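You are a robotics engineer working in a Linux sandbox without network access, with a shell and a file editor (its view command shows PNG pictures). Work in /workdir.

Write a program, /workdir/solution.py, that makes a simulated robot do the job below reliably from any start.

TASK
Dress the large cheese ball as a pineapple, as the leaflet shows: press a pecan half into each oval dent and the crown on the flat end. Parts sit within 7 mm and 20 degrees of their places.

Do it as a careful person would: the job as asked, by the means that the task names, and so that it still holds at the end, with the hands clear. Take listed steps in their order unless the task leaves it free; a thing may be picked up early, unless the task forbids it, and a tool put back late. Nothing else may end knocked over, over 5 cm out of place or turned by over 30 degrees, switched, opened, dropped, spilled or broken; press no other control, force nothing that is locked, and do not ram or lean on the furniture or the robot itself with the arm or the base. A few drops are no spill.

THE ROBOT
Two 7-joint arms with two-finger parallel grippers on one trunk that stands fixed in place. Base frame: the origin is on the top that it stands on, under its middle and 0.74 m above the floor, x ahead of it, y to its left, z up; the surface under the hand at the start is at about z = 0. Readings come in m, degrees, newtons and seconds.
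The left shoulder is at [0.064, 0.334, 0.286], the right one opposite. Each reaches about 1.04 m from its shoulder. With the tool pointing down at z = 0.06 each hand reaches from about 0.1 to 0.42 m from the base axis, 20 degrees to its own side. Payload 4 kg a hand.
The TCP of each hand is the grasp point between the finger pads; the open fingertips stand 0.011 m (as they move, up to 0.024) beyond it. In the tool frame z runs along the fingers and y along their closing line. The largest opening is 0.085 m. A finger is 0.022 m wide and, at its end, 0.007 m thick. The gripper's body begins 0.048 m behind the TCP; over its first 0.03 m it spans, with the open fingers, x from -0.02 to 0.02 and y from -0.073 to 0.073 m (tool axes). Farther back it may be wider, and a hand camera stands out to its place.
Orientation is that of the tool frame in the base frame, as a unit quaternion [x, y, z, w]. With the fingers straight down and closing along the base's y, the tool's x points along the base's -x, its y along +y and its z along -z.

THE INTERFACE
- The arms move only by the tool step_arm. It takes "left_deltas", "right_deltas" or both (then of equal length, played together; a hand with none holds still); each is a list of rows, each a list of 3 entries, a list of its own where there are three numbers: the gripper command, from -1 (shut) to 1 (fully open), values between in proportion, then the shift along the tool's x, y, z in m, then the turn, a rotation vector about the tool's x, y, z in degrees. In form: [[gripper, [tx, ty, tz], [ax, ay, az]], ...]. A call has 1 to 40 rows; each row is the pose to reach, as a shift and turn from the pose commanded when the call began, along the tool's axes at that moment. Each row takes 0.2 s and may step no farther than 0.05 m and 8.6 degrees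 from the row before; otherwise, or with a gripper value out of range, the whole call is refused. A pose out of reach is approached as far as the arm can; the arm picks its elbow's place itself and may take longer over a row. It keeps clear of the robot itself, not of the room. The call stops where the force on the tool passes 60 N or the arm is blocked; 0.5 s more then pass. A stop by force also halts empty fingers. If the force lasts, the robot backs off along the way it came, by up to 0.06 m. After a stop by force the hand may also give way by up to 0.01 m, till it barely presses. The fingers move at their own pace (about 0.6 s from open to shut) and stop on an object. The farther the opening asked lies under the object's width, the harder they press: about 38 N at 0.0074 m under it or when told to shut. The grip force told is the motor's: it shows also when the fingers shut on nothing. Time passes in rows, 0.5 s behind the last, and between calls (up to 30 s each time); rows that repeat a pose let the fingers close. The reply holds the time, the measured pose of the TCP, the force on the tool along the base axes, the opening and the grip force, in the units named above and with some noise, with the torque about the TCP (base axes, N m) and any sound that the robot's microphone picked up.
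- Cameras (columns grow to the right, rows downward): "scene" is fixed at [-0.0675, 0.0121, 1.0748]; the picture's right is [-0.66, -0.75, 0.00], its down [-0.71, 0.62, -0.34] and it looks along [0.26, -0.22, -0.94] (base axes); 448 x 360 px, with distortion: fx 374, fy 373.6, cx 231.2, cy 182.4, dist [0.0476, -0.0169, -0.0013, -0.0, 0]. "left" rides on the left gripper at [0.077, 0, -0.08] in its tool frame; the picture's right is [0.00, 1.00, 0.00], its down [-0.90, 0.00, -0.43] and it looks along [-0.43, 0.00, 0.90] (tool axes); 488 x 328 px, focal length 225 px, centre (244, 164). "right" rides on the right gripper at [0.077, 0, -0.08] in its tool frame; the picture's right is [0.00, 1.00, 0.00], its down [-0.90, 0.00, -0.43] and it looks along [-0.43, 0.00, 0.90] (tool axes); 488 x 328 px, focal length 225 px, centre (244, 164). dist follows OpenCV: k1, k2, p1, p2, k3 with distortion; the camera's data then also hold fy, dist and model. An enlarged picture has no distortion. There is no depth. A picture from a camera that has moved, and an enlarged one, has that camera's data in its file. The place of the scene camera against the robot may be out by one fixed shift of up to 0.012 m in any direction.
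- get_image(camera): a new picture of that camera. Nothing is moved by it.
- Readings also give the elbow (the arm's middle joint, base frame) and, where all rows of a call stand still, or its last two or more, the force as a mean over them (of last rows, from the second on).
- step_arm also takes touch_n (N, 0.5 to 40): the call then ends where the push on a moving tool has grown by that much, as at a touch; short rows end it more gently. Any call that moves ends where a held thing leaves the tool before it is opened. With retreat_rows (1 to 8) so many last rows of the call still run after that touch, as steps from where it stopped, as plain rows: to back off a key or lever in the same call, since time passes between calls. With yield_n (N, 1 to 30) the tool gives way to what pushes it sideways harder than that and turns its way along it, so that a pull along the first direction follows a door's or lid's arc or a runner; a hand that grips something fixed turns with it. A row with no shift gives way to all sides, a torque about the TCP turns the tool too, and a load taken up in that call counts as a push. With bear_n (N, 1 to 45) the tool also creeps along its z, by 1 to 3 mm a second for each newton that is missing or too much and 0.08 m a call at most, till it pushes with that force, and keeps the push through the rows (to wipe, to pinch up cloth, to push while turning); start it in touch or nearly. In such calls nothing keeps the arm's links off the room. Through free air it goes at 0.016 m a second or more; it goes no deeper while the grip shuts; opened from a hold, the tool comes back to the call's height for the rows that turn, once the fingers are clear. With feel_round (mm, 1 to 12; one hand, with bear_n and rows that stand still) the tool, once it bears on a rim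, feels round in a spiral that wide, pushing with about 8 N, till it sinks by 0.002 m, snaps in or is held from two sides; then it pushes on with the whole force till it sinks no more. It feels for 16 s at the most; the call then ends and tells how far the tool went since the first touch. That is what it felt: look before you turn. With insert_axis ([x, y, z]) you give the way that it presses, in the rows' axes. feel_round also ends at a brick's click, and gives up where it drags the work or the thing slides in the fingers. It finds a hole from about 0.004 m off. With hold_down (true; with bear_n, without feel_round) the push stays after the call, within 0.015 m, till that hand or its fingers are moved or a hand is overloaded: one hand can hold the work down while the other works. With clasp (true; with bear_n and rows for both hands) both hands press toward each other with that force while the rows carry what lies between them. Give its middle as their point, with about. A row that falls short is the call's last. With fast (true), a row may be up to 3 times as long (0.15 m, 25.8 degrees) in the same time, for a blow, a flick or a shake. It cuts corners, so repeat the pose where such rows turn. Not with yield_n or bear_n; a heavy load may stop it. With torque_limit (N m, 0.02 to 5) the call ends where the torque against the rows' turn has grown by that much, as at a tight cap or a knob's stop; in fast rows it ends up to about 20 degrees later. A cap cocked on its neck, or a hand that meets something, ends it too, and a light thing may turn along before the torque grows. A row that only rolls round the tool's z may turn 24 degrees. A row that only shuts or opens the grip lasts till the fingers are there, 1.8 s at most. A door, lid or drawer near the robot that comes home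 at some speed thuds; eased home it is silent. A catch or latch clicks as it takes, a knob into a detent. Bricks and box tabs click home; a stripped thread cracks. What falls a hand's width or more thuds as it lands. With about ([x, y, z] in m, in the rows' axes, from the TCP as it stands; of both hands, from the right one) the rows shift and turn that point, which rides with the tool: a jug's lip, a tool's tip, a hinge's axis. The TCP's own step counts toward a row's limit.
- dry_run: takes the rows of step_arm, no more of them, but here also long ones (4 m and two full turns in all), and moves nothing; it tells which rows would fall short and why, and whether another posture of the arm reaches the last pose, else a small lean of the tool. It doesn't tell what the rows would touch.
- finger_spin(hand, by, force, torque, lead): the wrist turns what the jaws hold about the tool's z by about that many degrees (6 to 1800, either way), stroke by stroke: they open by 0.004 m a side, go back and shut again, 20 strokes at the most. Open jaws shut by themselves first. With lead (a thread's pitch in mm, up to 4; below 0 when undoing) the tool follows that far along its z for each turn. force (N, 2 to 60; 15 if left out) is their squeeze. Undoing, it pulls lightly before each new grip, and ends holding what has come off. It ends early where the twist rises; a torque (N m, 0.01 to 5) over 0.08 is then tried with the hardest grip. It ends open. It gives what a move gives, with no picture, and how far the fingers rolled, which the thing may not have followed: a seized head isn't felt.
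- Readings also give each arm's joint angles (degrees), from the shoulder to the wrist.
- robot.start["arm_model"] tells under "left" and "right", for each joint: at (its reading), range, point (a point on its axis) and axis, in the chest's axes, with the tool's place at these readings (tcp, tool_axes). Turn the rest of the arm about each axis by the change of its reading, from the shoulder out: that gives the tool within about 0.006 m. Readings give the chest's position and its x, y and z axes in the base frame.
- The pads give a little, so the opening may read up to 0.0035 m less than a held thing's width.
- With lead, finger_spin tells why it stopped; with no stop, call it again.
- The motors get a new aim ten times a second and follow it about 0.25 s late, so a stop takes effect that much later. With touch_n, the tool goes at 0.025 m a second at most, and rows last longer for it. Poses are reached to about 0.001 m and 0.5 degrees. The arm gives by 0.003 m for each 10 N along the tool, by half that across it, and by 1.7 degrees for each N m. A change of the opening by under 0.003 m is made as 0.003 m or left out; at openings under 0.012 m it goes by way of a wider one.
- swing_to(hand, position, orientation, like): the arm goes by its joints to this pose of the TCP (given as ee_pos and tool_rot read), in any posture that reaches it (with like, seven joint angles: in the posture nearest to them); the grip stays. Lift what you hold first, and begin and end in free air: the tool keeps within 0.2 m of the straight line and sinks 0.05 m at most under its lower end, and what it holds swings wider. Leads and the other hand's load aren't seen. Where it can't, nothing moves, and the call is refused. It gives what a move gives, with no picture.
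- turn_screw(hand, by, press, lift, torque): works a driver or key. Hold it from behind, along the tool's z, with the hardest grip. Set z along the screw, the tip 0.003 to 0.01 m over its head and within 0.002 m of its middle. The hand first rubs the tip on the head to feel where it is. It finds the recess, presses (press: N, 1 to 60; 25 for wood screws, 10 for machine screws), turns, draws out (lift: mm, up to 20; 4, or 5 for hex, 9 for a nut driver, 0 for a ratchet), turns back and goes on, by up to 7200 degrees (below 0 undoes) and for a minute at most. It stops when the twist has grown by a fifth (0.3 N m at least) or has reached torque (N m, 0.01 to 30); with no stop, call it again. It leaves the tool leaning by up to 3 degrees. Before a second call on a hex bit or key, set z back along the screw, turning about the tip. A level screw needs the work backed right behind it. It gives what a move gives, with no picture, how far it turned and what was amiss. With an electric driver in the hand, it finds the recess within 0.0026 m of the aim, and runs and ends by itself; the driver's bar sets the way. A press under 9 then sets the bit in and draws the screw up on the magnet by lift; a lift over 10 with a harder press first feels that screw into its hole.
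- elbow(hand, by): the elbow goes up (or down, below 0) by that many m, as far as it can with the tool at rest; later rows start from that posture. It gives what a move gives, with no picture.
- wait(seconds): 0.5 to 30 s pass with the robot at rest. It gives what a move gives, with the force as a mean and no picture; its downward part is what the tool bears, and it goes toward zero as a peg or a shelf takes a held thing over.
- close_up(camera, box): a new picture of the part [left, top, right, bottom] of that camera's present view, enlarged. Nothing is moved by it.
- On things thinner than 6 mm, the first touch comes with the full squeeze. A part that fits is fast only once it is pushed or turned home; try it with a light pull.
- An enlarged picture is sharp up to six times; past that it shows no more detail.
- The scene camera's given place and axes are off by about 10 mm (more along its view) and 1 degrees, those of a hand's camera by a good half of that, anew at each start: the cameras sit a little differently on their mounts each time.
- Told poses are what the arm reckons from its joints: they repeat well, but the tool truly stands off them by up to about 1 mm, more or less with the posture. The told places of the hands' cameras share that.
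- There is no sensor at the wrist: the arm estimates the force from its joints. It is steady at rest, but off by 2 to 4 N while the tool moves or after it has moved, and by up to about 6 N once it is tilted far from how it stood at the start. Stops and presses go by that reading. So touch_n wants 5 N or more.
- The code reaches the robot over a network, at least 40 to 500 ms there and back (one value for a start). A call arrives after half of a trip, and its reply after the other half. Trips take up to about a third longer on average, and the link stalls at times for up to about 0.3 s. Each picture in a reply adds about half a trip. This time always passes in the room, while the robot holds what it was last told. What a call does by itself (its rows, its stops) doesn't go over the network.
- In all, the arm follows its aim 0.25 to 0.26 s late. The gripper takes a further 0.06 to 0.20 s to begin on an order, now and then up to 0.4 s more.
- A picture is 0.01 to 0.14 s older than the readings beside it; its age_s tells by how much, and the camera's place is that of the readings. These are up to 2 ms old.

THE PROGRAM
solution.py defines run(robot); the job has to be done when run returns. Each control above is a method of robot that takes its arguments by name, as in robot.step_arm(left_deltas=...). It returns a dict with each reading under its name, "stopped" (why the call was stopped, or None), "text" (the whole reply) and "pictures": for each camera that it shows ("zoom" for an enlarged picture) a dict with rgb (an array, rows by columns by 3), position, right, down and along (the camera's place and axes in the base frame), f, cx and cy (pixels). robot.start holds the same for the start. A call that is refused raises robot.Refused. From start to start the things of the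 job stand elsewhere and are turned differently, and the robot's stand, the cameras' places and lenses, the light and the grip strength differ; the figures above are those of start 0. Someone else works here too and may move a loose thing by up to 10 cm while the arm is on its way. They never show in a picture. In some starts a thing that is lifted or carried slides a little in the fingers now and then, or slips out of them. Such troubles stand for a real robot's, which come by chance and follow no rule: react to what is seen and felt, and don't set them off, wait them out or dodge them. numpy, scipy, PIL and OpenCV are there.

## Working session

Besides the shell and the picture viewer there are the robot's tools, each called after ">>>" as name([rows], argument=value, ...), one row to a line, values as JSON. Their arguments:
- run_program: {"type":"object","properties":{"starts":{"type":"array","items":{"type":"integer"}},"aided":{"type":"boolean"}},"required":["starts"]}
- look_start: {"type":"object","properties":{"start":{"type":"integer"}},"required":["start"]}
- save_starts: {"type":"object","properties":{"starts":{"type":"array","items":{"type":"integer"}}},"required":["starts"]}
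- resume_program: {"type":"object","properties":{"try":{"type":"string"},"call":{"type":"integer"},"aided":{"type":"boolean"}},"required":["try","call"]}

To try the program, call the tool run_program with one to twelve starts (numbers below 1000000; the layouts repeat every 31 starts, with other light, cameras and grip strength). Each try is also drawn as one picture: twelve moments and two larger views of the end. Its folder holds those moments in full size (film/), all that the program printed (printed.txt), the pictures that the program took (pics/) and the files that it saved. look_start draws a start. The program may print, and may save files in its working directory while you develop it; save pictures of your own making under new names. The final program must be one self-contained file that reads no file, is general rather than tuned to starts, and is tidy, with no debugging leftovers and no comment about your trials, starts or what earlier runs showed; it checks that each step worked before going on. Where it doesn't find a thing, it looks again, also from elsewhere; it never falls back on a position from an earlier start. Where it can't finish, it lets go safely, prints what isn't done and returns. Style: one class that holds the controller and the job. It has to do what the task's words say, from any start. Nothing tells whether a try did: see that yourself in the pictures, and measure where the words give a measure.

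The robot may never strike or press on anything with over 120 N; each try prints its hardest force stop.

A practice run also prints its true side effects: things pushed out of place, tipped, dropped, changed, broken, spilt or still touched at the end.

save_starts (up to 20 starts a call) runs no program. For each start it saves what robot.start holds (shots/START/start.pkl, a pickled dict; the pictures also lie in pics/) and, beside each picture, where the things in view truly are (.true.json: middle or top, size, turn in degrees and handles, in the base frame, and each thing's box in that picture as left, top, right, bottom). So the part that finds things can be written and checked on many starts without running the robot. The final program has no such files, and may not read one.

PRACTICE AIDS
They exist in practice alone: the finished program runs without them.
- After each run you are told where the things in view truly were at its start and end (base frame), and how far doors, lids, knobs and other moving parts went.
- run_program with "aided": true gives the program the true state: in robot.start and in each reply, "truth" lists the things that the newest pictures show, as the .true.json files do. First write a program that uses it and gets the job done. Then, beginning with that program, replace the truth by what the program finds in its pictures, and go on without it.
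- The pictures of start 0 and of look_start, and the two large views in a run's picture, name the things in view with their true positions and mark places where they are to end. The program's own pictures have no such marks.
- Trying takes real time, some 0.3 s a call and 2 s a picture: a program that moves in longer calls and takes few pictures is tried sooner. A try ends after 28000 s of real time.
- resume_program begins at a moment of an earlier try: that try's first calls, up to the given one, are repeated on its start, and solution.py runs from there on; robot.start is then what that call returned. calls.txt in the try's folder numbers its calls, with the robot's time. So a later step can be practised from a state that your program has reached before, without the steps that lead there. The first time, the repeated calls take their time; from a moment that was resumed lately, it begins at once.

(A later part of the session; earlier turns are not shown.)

```bash
cd /workdir && sed -n 272,368p src/10_motion.py
```

```text
        if not len(seeds):
            return None
        seeds = seeds[self.joint_room(hand, seeds) > 0]
        q, reached = self.inverse(hand, poses[0], np.r_[[start], seeds], 12)
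        q = q[reached & (self.joint_room(hand, q) > 9)]
        if len(q):
            gap = self.clearance(hand, q, opening)
            q, gap = q[gap > 0.008], gap[gap > 0.008]
        if not len(q):
            return None
        later_gap, room = self.follow(hand, q, poses, opening)
        gap, room = np.minimum(gap, later_gap), np.minimum(room, self.joint_room(hand, q))
        change = np.abs(q - start) * [1, 1, 1, 1, 0.8, 0.8, 0.6]
        cost = (change.max(1) + 0.2 * change.sum(1) + 4 * (0.71 - self.forward(hand, q)[2][:, 3, 2])
                + 100 * np.maximum(0, 0.02 - gap) + 0.15 * np.maximum(0, 16 - room) + 0.7 * (q[:, 1] < 0)
                + 3 * self.refusals_near(q, 0.25))
        cost[(gap < 0.004) | (room < 5)] = np.inf
        best = cost.argmin()
        if np.isinf(cost[best]):
            return None
        return {"hand": hand, "poses": poses, "q": q[best], "cost": cost[best], "gap": gap[best]}

    def refusals_near(self, q, radians):
        return (np.abs(q[:, None] - np.reshape(self.refused, (-1, 7))).max(-1) < radians).sum(1)

    @staticmethod
    def cheapest(plans):
        return min((plan for plan in plans if plan), key=lambda plan: plan["cost"], default=None)

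    def route(self, hand, goal):
        """Joint waypoints from the present posture to the goal (RRT-connect with shortcuts), or None."""
        start, beside, opening = self.joints(hand), self.joints(OTHER[hand]), self.opening[hand]
        ends = np.array([start, goal])
        end_gaps, end_rooms = self.clearance(hand, ends, opening, beside=beside), self.joint_room(hand, ends)
        highest = max(-0.35, self.forward(hand, ends)[1][:, 2, 2].max() + 0.1)  # the fingers keep pointing down

        def free_part(a, b):
            q = np.linspace(a, b, int(np.abs(b - a).max() / 0.035) + 2)
            away = np.abs(q[:, None] - ends).max(-1)
            gap = np.minimum(0.028, (end_gaps - 0.002 + 0.05 * away).min(1))
            room = np.minimum(3, (end_rooms - 4 + 5 * away).min(1))
            blocked = np.flatnonzero((self.clearance(hand, q, opening, beside=beside) < gap)
                                     | (self.joint_room(hand, q) < room) | (self.forward(hand, q)[1][:, 2, 2] > highest)
                                     | (self.refusals_near(q, 0.12) > 0) & (away.min(1) > 0.2))
            return (b, True) if not len(blocked) else (q[max(blocked[0] - 2, 0)], False)

        if free_part(start, goal)[1]:
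            return [goal]
        limits = self.chain[hand]["limits"] + [0.2, -0.2]
        trees = [[(start, None)], [(goal, None)]]
        for attempt in range(1500):
            spread = 0.25 + attempt / 300
            target = start + self.random.uniform() * (goal - start) + self.random.normal(0, spread, 7)
            target = np.clip(target, limits[:, 0], limits[:, 1])
            for tree in trees if attempt % 2 else trees[::-1]:
                nearest = min(tree, key=lambda node: np.abs(node[0] - target).sum())
                target, joined = free_part(nearest[0], target)
                tree.append((target, nearest))
            if joined:
                break
        else:
            return None
        halves = [[], []]
        for half, tree in zip(halves, trees):
            node = tree[-1]
            while node:
                half.append(node[0])
                node = node[1]
        path = halves[0][::-1] + halves[1][1:]
        path = [a + share * (b - a) for a, b in zip(path, path[1:]) for share in (0, 1 / 3, 2 / 3)] + [goal]
        waypoints, here = [], 0
        while here < len(path) - 1:
            here = next(k for k in range(len(path) - 1, here, -1)
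                        if k == here + 1 or free_part(path[here], path[k])[1])
            waypoints.append(path[here])
        return waypoints

    def hops(self, hand, a, b):
        """Split a joint move into hops in which the tool stays near a straight line."""
        tcp = self.forward(hand, np.linspace(a, b, 12))[0]
        sag = min(tcp[0, 2], tcp[-1, 2]) - tcp[:, 2].min()
        if np.abs(b - a).max() < 1.6 and sag < 0.025 and self.to_segment(tcp, tcp[0], tcp[-1]).max() < 0.1:
            return [b]
        return self.hops(hand, a, (a + b) / 2) + self.hops(hand, (a + b) / 2, b)

    # ------------------------------------------------------------------ moving

    def pose(self, hand):
        return (np.array(self.state[hand + "_ee_pos"]),
                Rotation.from_quat(self.state[hand + "_tool_rot"]).as_matrix())

    def swing(self, hand, pose, q):
        try:
            self.state = self.robot.swing_to(hand=hand, position=pose[0].tolist(), like=np.degrees(q).tolist(),
                                             orientation=Rotation.from_matrix(pose[1]).as_quat().tolist())
        except self.robot.Refused as refusal:
            self.refused += [q, (q + self.joints(hand)) / 2]
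```

```bash
cd /workdir && cat src/25_scene.py src/28_table.py
```

```text
    # ------------------------------------------------------------------ the leaflet and the platter

    @staticmethod
    def oval(radii, count, power=2.0):
        """Points round an oval in the xy plane."""
        turn = np.linspace(0, 2 * np.pi, count, endpoint=False)
        circle = np.c_[np.cos(turn), np.sin(turn)]
        return np.c_[np.sign(circle) * np.abs(circle) ** (2 / power) * radii, np.zeros(count)]

    def leaflet_pattern(self):
        """Points in the leaflet's frame, each with what it should show."""
        sheet = np.array([[0, 1, 0], [np.sin(LEAFLET_LEAN), 0, np.cos(LEAFLET_LEAN)], [0, 0, 0]])
        pattern = []
        for across, up, *radii, slant in LEAFLET_DRAWINGS:
            for share, shift, count, kind in ((0.3, 0.17, 4, CHEESE), (0.88, 0, 10, BLUE), (1.18, 0, 10, WHITE)):
                ring = self.oval(share * np.array(radii), count) + [shift * radii[0], 0, 0]
                pattern += [(point, kind) for point in (ring @ self.turn("z", slant).T + [across, up, 0]) @ sheet]
        for across in np.linspace(-1, 1, 9) * (LEAFLET_WIDTH / 2 - 0.005):
            pattern += [(np.array([across, up, 0]) @ sheet, WHITE) for up in (0.005, 0.115)]
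            pattern += [(np.array([-0.008, across, 0]), WOOD)]
        pattern += [(np.array([0, side * (LEAFLET_WIDTH / 2 + 0.008), 0]), WOOD) for side in (1, -1)]
        return pattern

    def platter_outline(self, margin, count):
        return self.oval(PLATTER_RADII + margin, count, 2.4) + [0.002, 0, 0.013]

    def platter_pattern(self):
        """Points in the platter's frame, each with what it should show."""
        pattern = [(point, WOOD if margin > 0 else BLUE) for margin in (-0.008, -0.003, 0.003, 0.009)
                   for point in self.platter_outline(margin, 26)]
        pattern += [(np.array([x, y, 0.008]), BLUE) for x in (0.09, 0.12) for y in (-0.04, 0, 0.04)]
        for index, dent in enumerate(DENTS):
            height, kind = (0.005, NUT) if index in self.filled else (0, CHEESE)
            points = [[-0.009, 0, height], [0.009, 0, height]] @ self.turn("yx", dent[3:]).T
            pattern += [(point + np.array(dent[:3]) / 1000, kind) for point in points]
        return pattern

    def search(self, score, around, spread, count):
        """The row of numbers within spread of around that scores best, by a narrowing random search."""
        rows = around + spread * self.random.uniform(-1, 1, (count, len(spread)))
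        jitter = np.multiply(spread, 2 / count ** (1 / len(spread)))
        for keep in np.geomspace(count / 120 + 20, 15, 9).astype(int):
            scores = np.concatenate([score(part) for part in np.array_split(rows, len(rows) // 3000 + 1)])
            best, jitter = rows[np.argsort(-scores)[:keep]], 0.68 * jitter
            rows = np.r_[best, np.repeat(best, 12, 0) + jitter * self.random.normal(size=(12 * keep, len(spread)))]
        return best[0]

    @staticmethod
    def set_out(points, places):
        """The points, once for each place: a row of x, y, z and degrees about the vertical."""
        turns = Rotation.from_rotvec(np.radians(places[:, 3:]) * UP).as_matrix()
        return points @ turns.transpose(0, 2, 1) + places[:, None, :3]

    def match(self, views, pattern, around, spread, count):
        """The pose on the table, within spread of (x, y, degrees), at which the pattern fits the views best.

        Also gives the share of the pattern's points in view that fit. White tells little: so are wall and robot.
        """
        points, wanted = np.array([p for p, _ in pattern]), np.array([kind for _, kind in pattern])
        worth = np.where(np.eye(8), [0, 0, 0.7, 0.3, 1.5, 1.5, 1.5, 1], [0, 0, -0.7, -0.15, -0.5, -0.5, -0.3, -0.3])

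        def seen(places):
            world = self.set_out(points, np.insert(places, 2, 0, 1))
            return np.array([self.sample(view, view["kinds"], world) for view in views])

        best = self.search(lambda places: worth[wanted, seen(places)].sum((0, 2)), around, spread, count)
        kinds = seen(best[None])
        share = (kinds == wanted).sum() / max((kinds > ELSE).sum(), len(points) / 2)
        return (best * [1, 1, 0], self.turn("z", best[2])), share

    def place_of(self, pose):
        return np.array([pose[0][0], pose[0][1], self.heading(pose[1][:, 0])])

    def find_leaflet(self, views):
        """The leaflet and the wall behind it are all that can be in the arms' way high up."""
        for _ in range(4):
            self.leaflet, share = self.match(views, self.leaflet_pattern(), [0.45, 0, 0], [0.45, 0.65, 110], 100000)
            if share > 0.6:
                return
            views = [self.photo(camera) for camera in self.mount_error]
        print("The leaflet is not seen clearly.")

    def find_platter(self, views):
        self.platter = self.match(views, self.platter_pattern(), [0.35, 0, 0], [0.35, 0.55, 180], 80000)[0]

    def platter_stands(self, view):
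        """Whether a whole view shows the platter's outline where it is thought to be."""
        inner, outer, foot = (self.sample(view, view["kinds"], (self.platter_outline(margin, 90) * [1, 1, height])
                                          @ self.platter[1].T + self.platter[0])
                              for margin, height in ((-0.006, 1), (0.006, 1), (0.006, 0)))
        amiss = (inner == WOOD) | (outer == BLUE) & (foot == BLUE)
        return amiss.sum() < 5 and ((inner == BLUE) & ((outer == WOOD) | (foot == WOOD))).sum() > 8

    def match_platter(self, view, reach):
        """Move the platter to where this view shows it, up to reach away; tells whether it was seen."""
        if self.calibrated and self.platter_stands(view):
            return True
        pose, share = self.match([view], self.platter_pattern(), self.place_of(self.platter),
                                 [reach, reach, min(180, 700 * reach)], int(2e5 * reach))
        if share > 0.55:
            self.platter = pose
        return share > 0.55

    def trace_rims(self, view):
        """Find the thin dark rims of the empty dents, and the outlines of seated pecans, in an enlarged view.

        Gives points on the rims in the platter's frame, their pixels and the rims' normals in the picture.
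        """
        eye, rims = self.eye(view)[0], []
        for index, dent in enumerate(DENTS):
            middle, axes = self.on_ball(dent)
            if self.unit(eye - middle) @ axes[:, 2] > 0.5:
                rim = self.oval(PECAN[0], 24) + 0.0045 * UP if index in self.filled else self.oval(DENT_RADII, 24)
                rims.append(rim @ self.turn("yx", dent[3:]).T + np.array(dent[:3]) / 1000)
        if not rims:
            return np.empty((0, 3)), np.empty((0, 2)), np.empty((0, 2))
        rims = np.array(rims)
        per_mm = self.scale(view, self.on_ball(BALL_TOP)[0])
        shade = view["light"] + view["blue"]
        dark = cv2.GaussianBlur(shade, (0, 0), 1.5 * per_mm) - cv2.GaussianBlur(shade, (0, 0), 0.3 * per_mm)
        size = 2 * int(1.5 * per_mm) + 1
        dark[cv2.erode((view["kinds"] == CHEESE).astype(np.uint8), np.ones((size, size))) == 0] = 0
        if self.filled:
            nuts = cv2.GaussianBlur(self.nut_mask(view, per_mm).astype(np.float32), (0, 0), 0.6 * per_mm)
            dark += 0.24 * nuts * (1 - nuts)
        wide = cv2.GaussianBlur(np.clip(dark, 0, 0.06), (0, 0), 0.8 * per_mm)
        few = rims[:, ::2].reshape(-1, 3)
        place = self.search(lambda places: self.sample(view, wide, self.set_out(few, places)).sum(1),
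                            np.insert(self.place_of(self.platter), 2, 0),
                            [0.009, 0.009, 0.001 if self.calibrated else 0.012, 5], 4000)
        pixels = self.project(view, self.set_out(rims.reshape(-1, 3), place[None])[0]).reshape(len(rims), -1, 2)
        normals = self.unit(np.roll(pixels, -1, 1) - np.roll(pixels, 1, 1))[..., ::-1] * [1, -1]
        steps = np.linspace(-1.6, 1.6, 41) * per_mm
        across = pixels[..., None, :] + normals[..., None, :] * steps[:, None]
        depth = map_coordinates(dark, [across[..., 1], across[..., 0]], order=1)
        found = (depth.max(-1) > 0.015) & (np.abs(depth.argmax(-1) - 20) < 19)
        found &= (found.mean(1) > 0.45)[:, None]
        return rims[found], (pixels + normals * steps[depth.argmax(-1)][..., None])[found], normals[found]

    def fit_rims(self, traced, hands=()):
        """Fit the platter's pose, and the mounts of these hands' cameras, to pairs of a view and its traced rims.

        Gives the median misfit in pixels.
        """
        first = np.r_[self.place_of(self.platter), np.ravel([self.mount_error[hand] for hand in hands])]
        leeway = np.r_[0.01, 0.01, 1.0, np.tile([0.01] * 3 + [0.012] * 3, len(hands))]

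        def misfit(x):
            errors = dict(zip(hands, x[3:].reshape(-1, 6)))
            place = np.insert(x[:3], 2, 0)[None]
            return np.concatenate([((self.project(view, self.set_out(points, place)[0], errors.get(view["camera"]))
                                     - pixels) * normals).sum(1) for view, (points, pixels, normals) in traced])

        x = least_squares(lambda x: np.r_[misfit(x), (x - first) / leeway], first, loss="soft_l1", x_scale=leeway).x
        self.platter = np.r_[x[:2], 0], self.turn("z", x[2])
        self.mount_error.update(zip(hands, x[3:].reshape(-1, 6)))
        return np.median(np.abs(misfit(x)))

    def study_ball(self, hand, count):
        """Enlarged views of the ball from well different sides, each with its traced rims; and the whole views."""
        traced, whole, earlier, turned = [], [], [], 0 if self.calibrated else 70
        for _ in range(count + 3):
            if len(traced) == count or not self.look_at(self.on_ball(BALL_TOP)[0], 0.2, [hand], earlier, 35, turned):
                break
            earlier.append(self.aim[hand][1])
            whole.append(self.photo(hand))
            if self.match_platter(whole[-1], 0.02 if traced else 0.12):
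                self.take_note(whole[-1])
                view = self.photo(hand, self.on_ball(BALL_TOP)[0], 0.075)
                rims = self.trace_rims(view)
                if len(rims[0]) >= 12:
                    traced.append((view, rims))
        return traced, whole

    def calibrate(self):
        """The dents show at once where the platter stands and how each hand's camera sits on its mount."""
        traced, whole = (right + left for right, left in zip(self.study_ball("right", 4), self.study_ball("left", 4)))
        hands = [hand for hand in HANDS if sum(view["camera"] == hand for view, _ in traced) >= 2]
        if not hands:
            self.find_platter([self.photo(camera) for camera in self.mount_error])
            raise Setback("the ball's dents are not seen")
        traced = [pair for pair in traced if pair[0]["camera"] in hands]
        self.fit_rims(traced, hands)
        self.hands, self.calibrated = hands, True
        self.fit_rims([(view, self.trace_rims(view)) for view, _ in traced], hands)
        leaflet, share = self.match(whole, self.leaflet_pattern(), self.place_of(self.leaflet), [0.03, 0.03, 4], 4000)
        if share > 0.7:
            self.leaflet = leaflet

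    def locate_platter(self):
        """Measure the platter's pose anew, but keep the old one where the two agree."""
        before, traced = self.platter, []
        for hand in sorted(self.hands, key=lambda hand: hand != self.active):
            if len(traced) < 2 and (hand == self.active or not self.held):
                traced += self.study_ball(hand, 3)[0]
        if len(traced) < 2 or self.fit_rims(traced) > 2.5:
            return
        ends = np.array([[-0.11, 0, 0], [0.06, 0, 0]])
        shift = ends @ (self.platter[1] - before[1]).T + self.platter[0] - before[0]
        if np.linalg.norm(shift, axis=1).max() < 0.0025:
            self.platter = before

    # ------------------------------------------------------------------ keeping track of the table

    def on_table(self, points, margin=0.0):
        plan = ((points - self.leaflet[0]) @ self.leaflet[1])[..., :2]
        return ((plan > TABLE[0] + margin) & (plan < TABLE[1] - margin)).all(-1)

    def spot(self, view, kind, height, least, most):
        """Where the patches of this kind and size (in square mm) lie, about this high over the table or the ball."""
        (eye, axes), mask = self.eye(view), (view["kinds"] == kind).astype(np.uint8)
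        count, labels = cv2.connectedComponents(mask)
        inwards = cv2.GaussianBlur(cv2.distanceTransform(mask, cv2.DIST_L2, 5), (0, 0), 1)
        found = []
        for label in np.flatnonzero(np.bincount(labels.ravel(), mask.ravel(), count) >= 12):
            patch = labels == label
            thickness = inwards[patch].max()
            middle = np.argwhere(patch & (inwards > 0.75 * thickness)).mean(0)[::-1]
            line = np.linspace(eye, self.on_level(view, middle, height), 200)
            point = line[np.argmax(np.r_[self.to_ball(line[:-1], 0.006) < 0, True])]
            per_mm = self.scale(view, point)
            area = patch.sum() / per_mm ** 2 * (self.unit(point - eye) @ axes[:, 2])
            if (least < area < most and thickness > 3 * per_mm and self.on_table(point, -0.08)
                    and self.to_leaflet(line).min() > 0 and self.to_leaflet(point) > height / 3):
                found.append(point)
        return found

    def crown_shows(self, view):
        """The share of green where the middle of the crown's tuft should show."""
        core = self.crown[0] + self.oval(0.012, 12) @ view["axes"].T
        return (self.sample(view, view["kinds"], core) == GREEN).mean()

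    def note_crown(self, view):
        for point in self.spot(view, GREEN, 0.045, 900, 6000):
            if self.crown is None or self.to_crown(point) > 0:
                self.crown = np.r_[point[:2], 0.06], np.eye(3)

    def take_note(self, view):
        """Bring the map up to date from a hand's whole view; if the hand is empty, also the crown and the pecans."""
        kinds = self.sample(view, view["kinds"], GRID)
        seen = self.on_table(GRID, -0.08) & (kinds == WOOD if self.held else kinds > ELSE)
        seen[seen] = self.in_sight(view, GRID[seen])
        kinds[(kinds == CHEESE) & (self.to_platter_rim(GRID) > 0)] = WOOD  # wood with a sheen on it
        self.ground[seen] = kinds[seen]
        self.bare = CELL * distance_transform_edt(self.ground == WOOD)
        if self.held:
            return
        if self.crown and not self.crown_shows(view) and self.in_sight(view, self.crown[0][None])[0]:
            self.crown = None
        self.note_crown(view)
        eye = self.eye(view)[0]
        seated = [self.pecan_place(index)[0] for index in self.filled]
        found = [point for point in self.spot(view, NUT, 0.008, 130, 2000) if np.linalg.norm(point - eye) < 0.6
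                 and all(np.linalg.norm(np.cross(self.unit(point - eye), pecan - eye)) > 0.012 for pecan in seated)]
        self.pecans = found + [old for old in self.pecans if not self.in_sight(view, old[None])[0]
                               and all(np.linalg.norm(old - new) > 0.025 for new in found)]

    def forget_pecan(self, place):
        self.pecans = [pecan for pecan in self.pecans if np.linalg.norm(pecan - place) > 0.014]

    def map_ground(self, point, radius, kind):
        self.ground[np.linalg.norm((GRID - point)[..., :2], axis=-1) < radius] = kind
        self.bare = CELL * distance_transform_edt(self.ground == WOOD)

    def look_further(self, distance=0.36):
        """Look at the most likely part of the table that is not yet seen; tells whether there was one."""
        unseen = (self.ground == UNSEEN) & self.on_table(GRID, -0.02) & (self.to_ball(GRID + 0.012 * UP) > 0.01)
        unseen &= np.min([self.to_fixtures(GRID), *(self.to_column(hand, GRID) for hand in HANDS)], 0) > 0.01
        unseen &= np.linalg.norm(GRID - self.platter[0], axis=-1) < 0.75
        if not unseen.any() or not self.has_time():
            return False
        middle = self.platter[0] if self.dropped is None else self.dropped
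        likely = unseen * np.exp(-np.linalg.norm(GRID - middle, axis=-1) / 0.2)
        point = GRID[np.unravel_index((gaussian_filter(likely, 6) * unseen).argmax(), unseen.shape)]
        hand = self.look_at(point, distance, self.hands)
        if hand:
            self.take_note(self.photo(hand))
        self.ground[(self.ground == UNSEEN) & (np.linalg.norm(GRID - point, axis=-1) < 0.07)] = ELSE
        return True

    def tries_at(self, point):
        return sum(np.linalg.norm(point - place) < 0.018 for place in self.tried)

    def bare_spots(self, room):
        """Places well inside the table with this much bare wood all round, the nearest to the platter first."""
        spots = GRID[::4, ::4][self.bare[::4, ::4] >= room]
        open_room = np.min([self.to_fixtures(spots), *(self.to_column(hand, spots) for hand in HANDS)], 0)
        spots = spots[self.on_table(spots, 0.14) & (open_room > room + 0.03)]
        return sorted(spots, key=lambda spot: np.linalg.norm(spot - self.platter[0]) + 0.2 * self.tries_at(spot))
```

```bash
cd /workdir && cat src/30_pecans.py src/40_handling.py
```

```text
    # ------------------------------------------------------------------ measuring pecans and the crown

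    def scale(self, view, point):
        """Pixels for each mm at this point."""
        return view["focal"][0] / max((point - self.eye(view)[0]) @ view["axes"][:, 2], 0.05) / 1000

    @staticmethod
    def disc(radius):
        return cv2.getStructuringElement(cv2.MORPH_ELLIPSE, (2 * int(radius) + 1,) * 2)

    def smoothed(self, mask, gaps, spikes):
        """The mask without its holes, and with gaps and spikes of up to these radii (in pixels) taken off."""
        mask = binary_fill_holes(cv2.morphologyEx(mask.astype(np.uint8), cv2.MORPH_CLOSE, self.disc(gaps)))
        return cv2.morphologyEx(mask.astype(np.uint8), cv2.MORPH_OPEN, self.disc(spikes))

    @staticmethod
    def outlines(mask):
        return [outline[:, 0] for outline in cv2.findContours(mask, cv2.RETR_EXTERNAL, cv2.CHAIN_APPROX_NONE)[0]]

    def nut_mask(self, view, per_mm):
        """The nut-coloured patches, those of touching pecans cut apart at their waist."""
        mask = self.smoothed(view["kinds"] == NUT, 0.8 * per_mm, 2.5 * per_mm)
        for outline in self.outlines(mask):
            hull = cv2.convexHull(outline)
            if cv2.contourArea(hull) > 600 * per_mm ** 2:
                depth = np.array([cv2.pointPolygonTest(hull, point, True) for point in outline.astype(float)])
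                first = depth.argmax()
                steps = np.abs(np.arange(len(outline)) - first)
                far = np.minimum(steps, len(outline) - steps) > 40 * per_mm
                if far.any() and depth[first] > 2 * per_mm:
                    second = np.where(far, np.linalg.norm(outline - outline[first], axis=1), np.inf).argmin()
                    cv2.line(mask, outline[first].tolist(), outline[second].tolist(), 0, 2)
        return mask

    def sight(self, view, solid, near, within):
        """What an enlarged view tells of the pecan or the crown nearest to a point, or None.

        Gives the eye, the ray to its middle, the planes through the eye that touch its outline, whether it is grooved,
        and how far to which side of its middle a yellowish stem shows.
        """
        per_mm, size = self.scale(view, near), np.array(view["kinds"].shape[::-1])
        if solid is PECAN:
            mask, least, most = self.nut_mask(view, per_mm), 130, 750
        else:
            mask, least, most = self.smoothed(view["kinds"] == GREEN, per_mm, 5 * per_mm), 900, 4500
        outlines = [outline for outline in self.outlines(mask) if least < cv2.contourArea(outline) / per_mm ** 2 < most
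                    and outline.min() > 0 and (outline < size - 1).all()]
        offsets = [np.linalg.norm(outline.mean(0) - self.project(view, near)) / per_mm / 1000 for outline in outlines]
        if not outlines or min(offsets) > within:
            return None
        hull = cv2.convexHull(outlines[np.argmin(offsets)])[:, 0]
        outward = self.oval(1, 36)[:, :2]
        along = outward[:, ::-1] * [-1, 1]
        touch = outward * ((hull @ outward.T).max(0) + 0.3)[:, None] + along * (along @ hull.mean(0))[:, None]
        planes = self.unit(np.cross(self.rays(view, touch + 20 * along), self.rays(view, touch - 20 * along)))
        inside = cv2.fillConvexPoly(np.zeros(size[::-1], np.uint8), hull, 1)
        inner = cv2.erode(inside, np.ones((int(5 * per_mm),) * 2)) > 0
        light = cv2.GaussianBlur(view["light"], (0, 0), 0.4 * per_mm) * inside
        hollows = cv2.morphologyEx(light, cv2.MORPH_BLACKHAT, self.disc(2.5 * per_mm))
        middle = np.argwhere(inner)[:, ::-1].mean(0)
        yellow = np.argwhere(inner & (view["red"] > -0.32) & (view["blue"] < -0.2) & (light > 3.4))[:, ::-1]
        stem = view["axes"][:, :2] @ (yellow - middle).sum(0) / max(len(yellow), 150 * per_mm ** 2) / per_mm / 1000
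        return {"eye": self.eye(view)[0], "ray": self.rays(view, middle), "planes": planes,
                "grooved": np.percentile(hollows[inner], 80) > 0.085, "stem": stem}

    def fit_solid(self, solid, sightings, first, floor=None, flat=False):
        """The pose near the first at which the solid touches the planes of all sightings, and the misfit in mm.

        With a floor (a pose) the solid rests on its xy plane, and with flat it does so without leaning.
        """
        planes = np.array([sighting["planes"] for sighting in sightings])
        eyes = np.array([[sighting["eye"]] for sighting in sightings])

        def moved(x):
            return first[0] + x[:3] / 1000, first[1] @ Rotation.from_rotvec(x[3:] / 10).as_matrix()

        def misfit(x):
            position, axes = moved(x)
            gaps = ((position - eyes) * planes).sum(-1) + self.reach(solid, planes @ axes)
            gaps = (gaps - 0.8 * gaps.mean(1, keepdims=True)).ravel()  # an outline may be a little wide or narrow
            if floor is not None:
                normal = floor[1][:, 2]
                sunk = (position - floor[0]) @ normal - self.reach(solid, -normal @ axes)
                gaps = np.r_[gaps, [sunk] * 20, np.repeat(0.03 * flat * (normal @ axes)[:2], 20)]
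            return np.r_[1000 * gaps, 0.02 * x]

        result = least_squares(misfit, np.zeros(6), loss="soft_l1", f_scale=0.5 if solid is PECAN else 2, max_nfev=30)
        return moved(result.x), np.sqrt(np.mean(result.fun[:planes[..., 0].size] ** 2))

    def crossing(self, sightings):
        """The point nearest to all rays."""
        across = [np.eye(3) - np.outer(sighting["ray"], sighting["ray"]) for sighting in sightings]
        return np.linalg.solve(sum(across), sum(part @ sighting["eye"] for part, sighting in zip(across, sightings)))

    def lies_on_ball(self, point):
        return point[2] > 0.03 and self.to_ball(point) < 0.012

    def floors_under(self, point):
        """The poses of what a thing at this point may rest on: a dent, or else table, board or platter."""
        if self.lies_on_ball(point):
            return [dent for dent in map(self.on_ball, DENTS) if np.linalg.norm(dent[0] - point) < 0.018]
        if -0.019 < self.to_platter_rim(point) < 0.006:
            return []
        around = self.ground[np.linalg.norm((GRID - point)[..., :2], axis=-1) < 0.035]
        on_wood = (around == WOOD).sum() > 3 * np.isin(around, (WHITE, BLUE)).sum() + 5
        return [(level * UP, np.eye(3)) for level in ((0,) if on_wood else (0, BOARD_HEIGHT))]

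    def fit_thing(self, solid, sightings):
        """The pose of a pecan or the crown from two or more sightings, whether it rests flat, and the misfit."""
        if solid is PECAN:
            firsts = [(self.crossing(sightings), leaning @ self.turn("z", yaw) @ side) for side in (np.eye(3), FLIP)
                      for yaw in (0, 60, 120) for leaning in self.leanings(0) + self.leanings(45, 4)]
        else:
            firsts = [(self.crossing(sightings) + 0.015 * leaning[:, 2], leaning)
                      for leaning in self.leanings(0) + self.leanings(78)]

        def fit(first, floor=None, flat=False):
            pose, misfit = self.fit_solid(solid, sightings, first, floor, flat)
            facing = np.array([-sighting["ray"] @ pose[1][:, 2] for sighting in sightings])
            grooved = np.array([sighting["grooved"] for sighting in sightings])
            if solid is PECAN:
                wrong_side = np.where(grooved, facing < 0, facing > 0.5).sum()
            else:
                wrong_side = sum(sighting["stem"] @ pose[1][:, 2] > 0.005 for sighting in sightings)
            flat = flat and abs(pose[1][:, 2] @ floor[1][:, 2]) > 0.98
            odd = 0 if flat else 0.35 if floor else 0.55
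            sunk = max(0, self.reach(solid, -UP @ pose[1]) - pose[0][2]) * (solid is PECAN)
            return {"solid": solid, "pose": pose, "flat": flat, "misfit": misfit, "sightings": sightings,
                    "doubt": misfit / self.good_fit(solid) + 0.6 * wrong_side + odd + 200 * sunk}

        fits = [min(map(fit, firsts), key=lambda thing: thing["doubt"])]
        place, axes = fits[0]["pose"]
        for floor in self.floors_under(place):
            level = floor[1] @ self.turn("z", self.heading(axes[:, 0] @ floor[1]))
            fits.append(fit((place, level), floor, True))
            if solid is PECAN:
                fits += [fit((place, level @ FLIP), floor, True), fit((place, axes), floor)]
        return min(fits, key=lambda thing: thing["doubt"])

    @staticmethod
    def good_fit(solid):
        """The misfit in mm that is usual for a true pose."""
        return 0.5 if solid is PECAN else 2.5

    def inspect(self, solid, near):
        """Look at the pecan or the crown near this point from several sides; gives its fit with the views."""
        distance, radius, lean = (0.19, 0.036, 40) if solid is PECAN else (0.24, 0.075, 56)
        sightings, views, earlier, thing = [], [], [], None
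        for _ in range(5):
            hand = self.look_at(near, distance, self.hands, earlier, lean=lean)
            if not hand:
                break
            earlier.append(self.aim[hand][1])
            if not sightings:
                views.append(self.photo(hand))
                self.take_note(views[-1])
                places = self.pecans if solid is PECAN else (self.crown or ())[:1]
                nearest = min(places, key=lambda place: np.linalg.norm(place - near), default=UP)
                if np.linalg.norm(nearest - near) > 0.04:
                    raise Setback("it is not where it was seen")
                near = nearest
            views.append(self.photo(hand, near, radius))
            sighting = self.sight(views[-1], solid, near, (0.4 if sightings else 0.6) * radius)
            if not sighting:
                continue
            sightings.append(sighting)
            near = sighting["eye"] + sighting["ray"] * (near[2] - sighting["eye"][2]) / sighting["ray"][2]
            if len(sightings) > 1:
                thing = self.fit_thing(solid, sightings)
                near = thing["pose"][0]
                if thing["doubt"] < 0.9 and thing["flat"] or len(sightings) == 3:
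                    break
        if thing is None or thing["misfit"] > 2.4 * self.good_fit(solid):
            raise Setback("its shape is not seen clearly")
        return dict(thing, views=views)

    # ------------------------------------------------------------------ taking and putting down

    def pecan_grip(self, yaw, pitch=0, slide=0.0, gap=0.006, side=np.eye(3), lift=0.0):
        """A grip on a pecan: the fingers turned by yaw from across it, leaning by pitch, slid sideways and lifted.

        Gives the tool's pose in the pecan's frame, and over the spot on which the pecan is put down again.
        """
        width = 2 * self.reach(PECAN, self.turn("z", yaw)[:, 1])
        axes, lower = self.turn("y", pitch) @ DOWN, np.copysign(1, pitch)
        corner = [lower * np.interp(abs(pitch), (0, 15, 30, 45, 65), (11, 4.5, 1.5, 0, -2)) / 1000 + slide, 0,
                  (0.0016 if pitch else TIP_LIFT) + lift - 0.0045]
        tcp = corner + lower * 0.011 * axes[:, 0] - self.tip_reach(width) * axes[:, 2]
        pose = self.placed((np.zeros(3), self.turn("z", yaw)), (tcp, axes))
        cost = (np.interp(abs((yaw + 90) % 180 - 90), (0, 20, 40, 90), (0, 1, 3, 1.5)) + abs(pitch) / 15
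                + 200 * abs(slide) + 300 * (0.006 - gap) + 400 * abs(lift))
        return {"pose": self.placed((np.zeros(3), side), pose), "rest": (pose[0] + 0.0055 * UP, pose[1]),
                "width": width, "squeeze": 0.0046, "gap": gap, "cost": cost}

    def plain_grips(self, leaning, gaps=(0.006,)):
        """The grips in which a pecan can be pressed into a dent, with the fingers turned about their ends by leaning."""
        ends, grips = (TIP_LIFT - 0.0045) * UP, []
        raised = ends + np.abs(leaning[2, :2]) @ [0.0055, 0.0045] * UP
        for yaw, gap in product((0, 180), gaps):
            grip = self.pecan_grip(0, gap=gap)
            tcp, axes = self.placed((raised, self.turn("z", yaw) @ leaning), (grip["pose"][0] - ends, grip["pose"][1]))
            grips.append(dict(grip, pose=(tcp, axes), rest=(tcp + 0.0055 * UP, axes), leaning=leaning))
        return grips

    def shifting_grips(self, side):
        """The grips by which a pecan can be brought to a better place."""
        leans = [(0, slide) for slide in (0, 0.0045, -0.0045, 0.009, -0.009)]
        leans += [(pitch, 0) for pitch in (15, -15, 30, -30, 45, -45)]
        return [self.pecan_grip(yaw + half_turn, pitch, slide, gap, side, lift)
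                for yaw in (0, 20, -20, 40, -40, 90) for half_turn in (0, 180) for pitch, slide in leans
                for gap in (0.006, 0.003) for lift in ((0, 0.0025) if side is FLIP else (0,))]

    def flipping_grips(self):
        """Taken from low on one side and let go from low on the other, a pecan tips over onto its base."""
        rest = np.array([-0.02, 0, 0.027]), self.turn("y", -50) @ DOWN
        return [dict(self.pecan_grip(yaw, 65, side=FLIP), rest=rest) for yaw in (0, 180)]

    def edge_grips(self, pose):
        """A pecan that stands on its edge is taken by its ends and let go leaning, so that it falls onto its base."""
        way, grips = np.sign(pose[1][2, 1]), []
        for yaw, slide, gap, lift in product((90, 270), (0, 0.007, -0.007), (0.006, 0.003), (-0.004, 0)):
            grip = self.pecan_grip(yaw, 0, slide, gap, self.turn("x", -90 * way), lift)
            leaning = (0.014 + abs(slide)) * UP, self.turn("x", 35 * way)
            grips.append(dict(grip, rest=self.placed(leaning, grip["pose"])))
        return grips

    def crown_grip(self, roll, slant, side):
        """The tool's pose in the crown's frame, with the fingertips just past the middle of the tuft."""
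        return self.backed((np.zeros(3), self.turn("zyz", [roll, slant, side]) @ DOWN), 0.007)

    def crown_grips(self, pose):
        """Grips on the crown's tuft, the fingers slanted to its axis and closing about level.

        Where the slant allows it, the crown is put down standing.
        """
        grips = []
        for slant, cost in SLANTS.items():
            resting = (0.059 * UP, np.eye(3)) if slant <= 60 else ((TUFT_RADIUS + 0.003) * UP, pose[1])
            for side in range(0, 360, 30 if pose[1][2, 2] > 0.9 else 10):
                for roll in (0, 180):
                    grip = self.crown_grip(roll, slant, side)
                    closing, pointing = (pose[1] @ grip[1])[2, 1:]
                    if abs(closing) < 0.1 and pointing < -0.45:
                        grips.append({"pose": grip, "rest": self.placed(resting, grip), "width": 2 * TUFT_RADIUS,
                                      "squeeze": 0.0028, "gap": 0.012, "cost": cost, "slant": slant, "roll": roll})
        return grips

    def finger_room(self, tool, width, gap):
        """Points all through the room that the ends of the fingers need to close on a thing of this width."""
        half = width / 2 + gap
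        local = np.stack(np.meshgrid(np.linspace(-0.011, 0.011, 5), np.outer([1, -1], [half, half + 0.007]),
                                     self.tip_reach(width) - np.array([0, 0.005, 0.012, 0.025])), -1)
        return (tool[0] + local.reshape(-1, 1, 3) @ tool[1].T + self.oval(min(0.4 * gap, 0.003), 6)).reshape(-1, 3)

    def over_platter(self, points):
        """Whether all points are clear of the table and of the platter with its raised rim."""
        return (points[:, 2] > np.interp(self.to_platter_rim(points), *PLATTER_PROFILE) + 0.0008).all()

    def fingers_fit(self, tool, grip, thing):
        """Whether the views show that all the room which the fingers need round the thing is empty."""
        place, points = thing["pose"][0], self.finger_room(tool, grip["width"], grip["gap"])
        margin = -0.004 if self.lies_on_ball(place) else 0.003
        closed = self.finger_room(tool, grip["width"], 0)
        if not self.over_platter(np.r_[points, closed]) or self.to_ball(points).min() < margin:
            return False
        if thing["solid"] is CROWN:
            return True
        empty = points[:, 2] > place[2] + 0.018
        for view in thing["views"]:
            kinds = self.sample(view, view["kinds"], points)
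            empty |= (kinds == WOOD) | (points[:, 2] > BOARD_HEIGHT + 0.0008) & ~np.isin(kinds, (UNSEEN, NUT))
        return empty.all() and self.to_crown(points).min() > -0.002

    def way_to(self, tool, solid=PECAN):
        """From hovering over a grip down into it."""
        size = 1 if solid is PECAN else 1.4
        return [(self.backed(tool, 0.035 * size)[0] + 0.03 * size * UP, tool[1]), self.backed(tool, 0.02 * size), tool]

    def taking_plan(self, thing, grips):
        """The best plan to take the thing by one of the grips; a grip may name its hand and what it costs later on."""
        plans = []
        for grip in sorted(grips, key=lambda grip: grip["cost"]):
            if plans and grip["cost"] > plans[0]["grip"]["cost"] + 1.1:
                break
            tool = self.placed(thing["pose"], grip["pose"])
            if "views" in thing and not self.fingers_fit(tool, grip, thing):
                continue
            for hand in [grip["hand"]] if "hand" in grip else self.hands:
                plan = self.plan(hand, self.way_to(tool, thing["solid"]), grip["width"] + 2 * grip["gap"])
                if plan:
                    cost = plan["cost"] + 2 * grip["cost"] + grip.get("later", 0) + 1.5 * (hand != self.active)
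                    plans.append(dict(plan, grip=grip, cost=cost))
        return self.cheapest(plans)

    def confirm(self, hand, thing):
        """Make sure from hovering that the thing still lies there; gives its pose, measured more closely."""
        place, axes = thing["pose"]
        if thing["solid"] is PECAN:
            sighting = self.sight(self.photo(hand, place, 0.028), PECAN, place, 0.014)
            if sighting and np.linalg.norm(np.cross(sighting["ray"], place - sighting["eye"])) < 0.003:
                closer, turned = self.fit_thing(PECAN, thing["sightings"] + [sighting])["pose"]
                turned = turned @ self.turn("z", 180 * (turned[:, 0] @ axes[:, 0] < 0))
                return (closer, turned) if self.twist(turned, axes) < 12 else (place, axes)
        view = self.photo(hand)
        if thing["solid"] is CROWN and self.crown_shows(view) > 0.7:
            return place, axes
        self.take_note(view)
        raise Setback("it is not under the hand")

    def take(self, plan, thing, for_ball=False):
        """Hover, make sure that the thing still lies there, close the fingers on it and lift it."""
        hand, grip, solid = plan["hand"], plan["grip"], thing["solid"]
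        self.set_opening(hand, grip["width"] + 2 * grip["gap"] - SPLAY)
        self.go(plan)
        pose = self.confirm(hand, thing)
        hover, above, tool = self.way_to(self.placed(pose, grip["pose"]), solid)
        self.glide(hand, above)
        if not self.feel_to(hand, tool):
            raise Setback("the fingers met something")
        self.grasp(hand, grip)
        self.held = {"hand": hand, "grip": grip, "solid": solid, "tries": 3 * for_ball}
        if solid is PECAN:
            self.forget_pecan(pose[0])
        else:
            self.crown = None
        self.glide(hand, above, hover, within=0.006)

    def holds(self, solid):
        """Whether the hand holds such a thing, ready for the ball; any other is put down."""
        if self.held and (self.held["solid"] is not solid or not self.held["tries"]):
            self.put_down()
        if self.held:
            self.held["tries"] -= 1
        return bool(self.held)

    def putting_plan(self, room, usable):
        """A plan to put the held thing down where there is this much room and the spot is usable, or None."""
        hand, grip = self.held["hand"], self.held["grip"]
        for place in self.bare_spots(room)[:60]:
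            plans = []
            for spot in [(place, self.turn("z", yaw)) for yaw in range(0, 360, 45)]:
                poses = self.way_to(self.placed(spot, grip["rest"]), self.held["solid"])
                plan = self.plan(hand, poses, grip["width"] + 0.012)
                if plan:
                    plans.append(dict(plan, spot=spot))
            for plan in sorted(plans, key=lambda plan: plan["cost"]):
                if usable(plan["spot"]):
                    return plan
        return None

    def put_down(self, usable=lambda spot: True):
        """Lay the held thing on a bare spot, one that is usable if there is any."""
        hand, grip, solid = self.held["hand"], self.held["grip"], self.held["solid"]
        plan = (self.putting_plan(0.065, usable) or self.putting_plan(0.04, usable)
                or self.putting_plan(0.03, lambda spot: True))
        if not plan:
            raise Setback("there is no bare spot within reach")
        (hover, above, tool), place = plan["poses"], plan["spot"][0]
        self.tried.append(place)
        self.go(plan)
        self.glide(hand, above)
        self.feel_to(hand, tool)
        self.tried.pop()
        self.held = None
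        self.map_ground(place, 0.015, ELSE)
        if solid is PECAN:
            self.pecans.append(place + 0.006 * UP)
        else:
            self.crown = place + 0.06 * UP, np.eye(3)
        self.set_opening(hand, grip["width"] + (0.006 if solid is PECAN else 0.02))
        self.withdraw(hand, above, hover)
```

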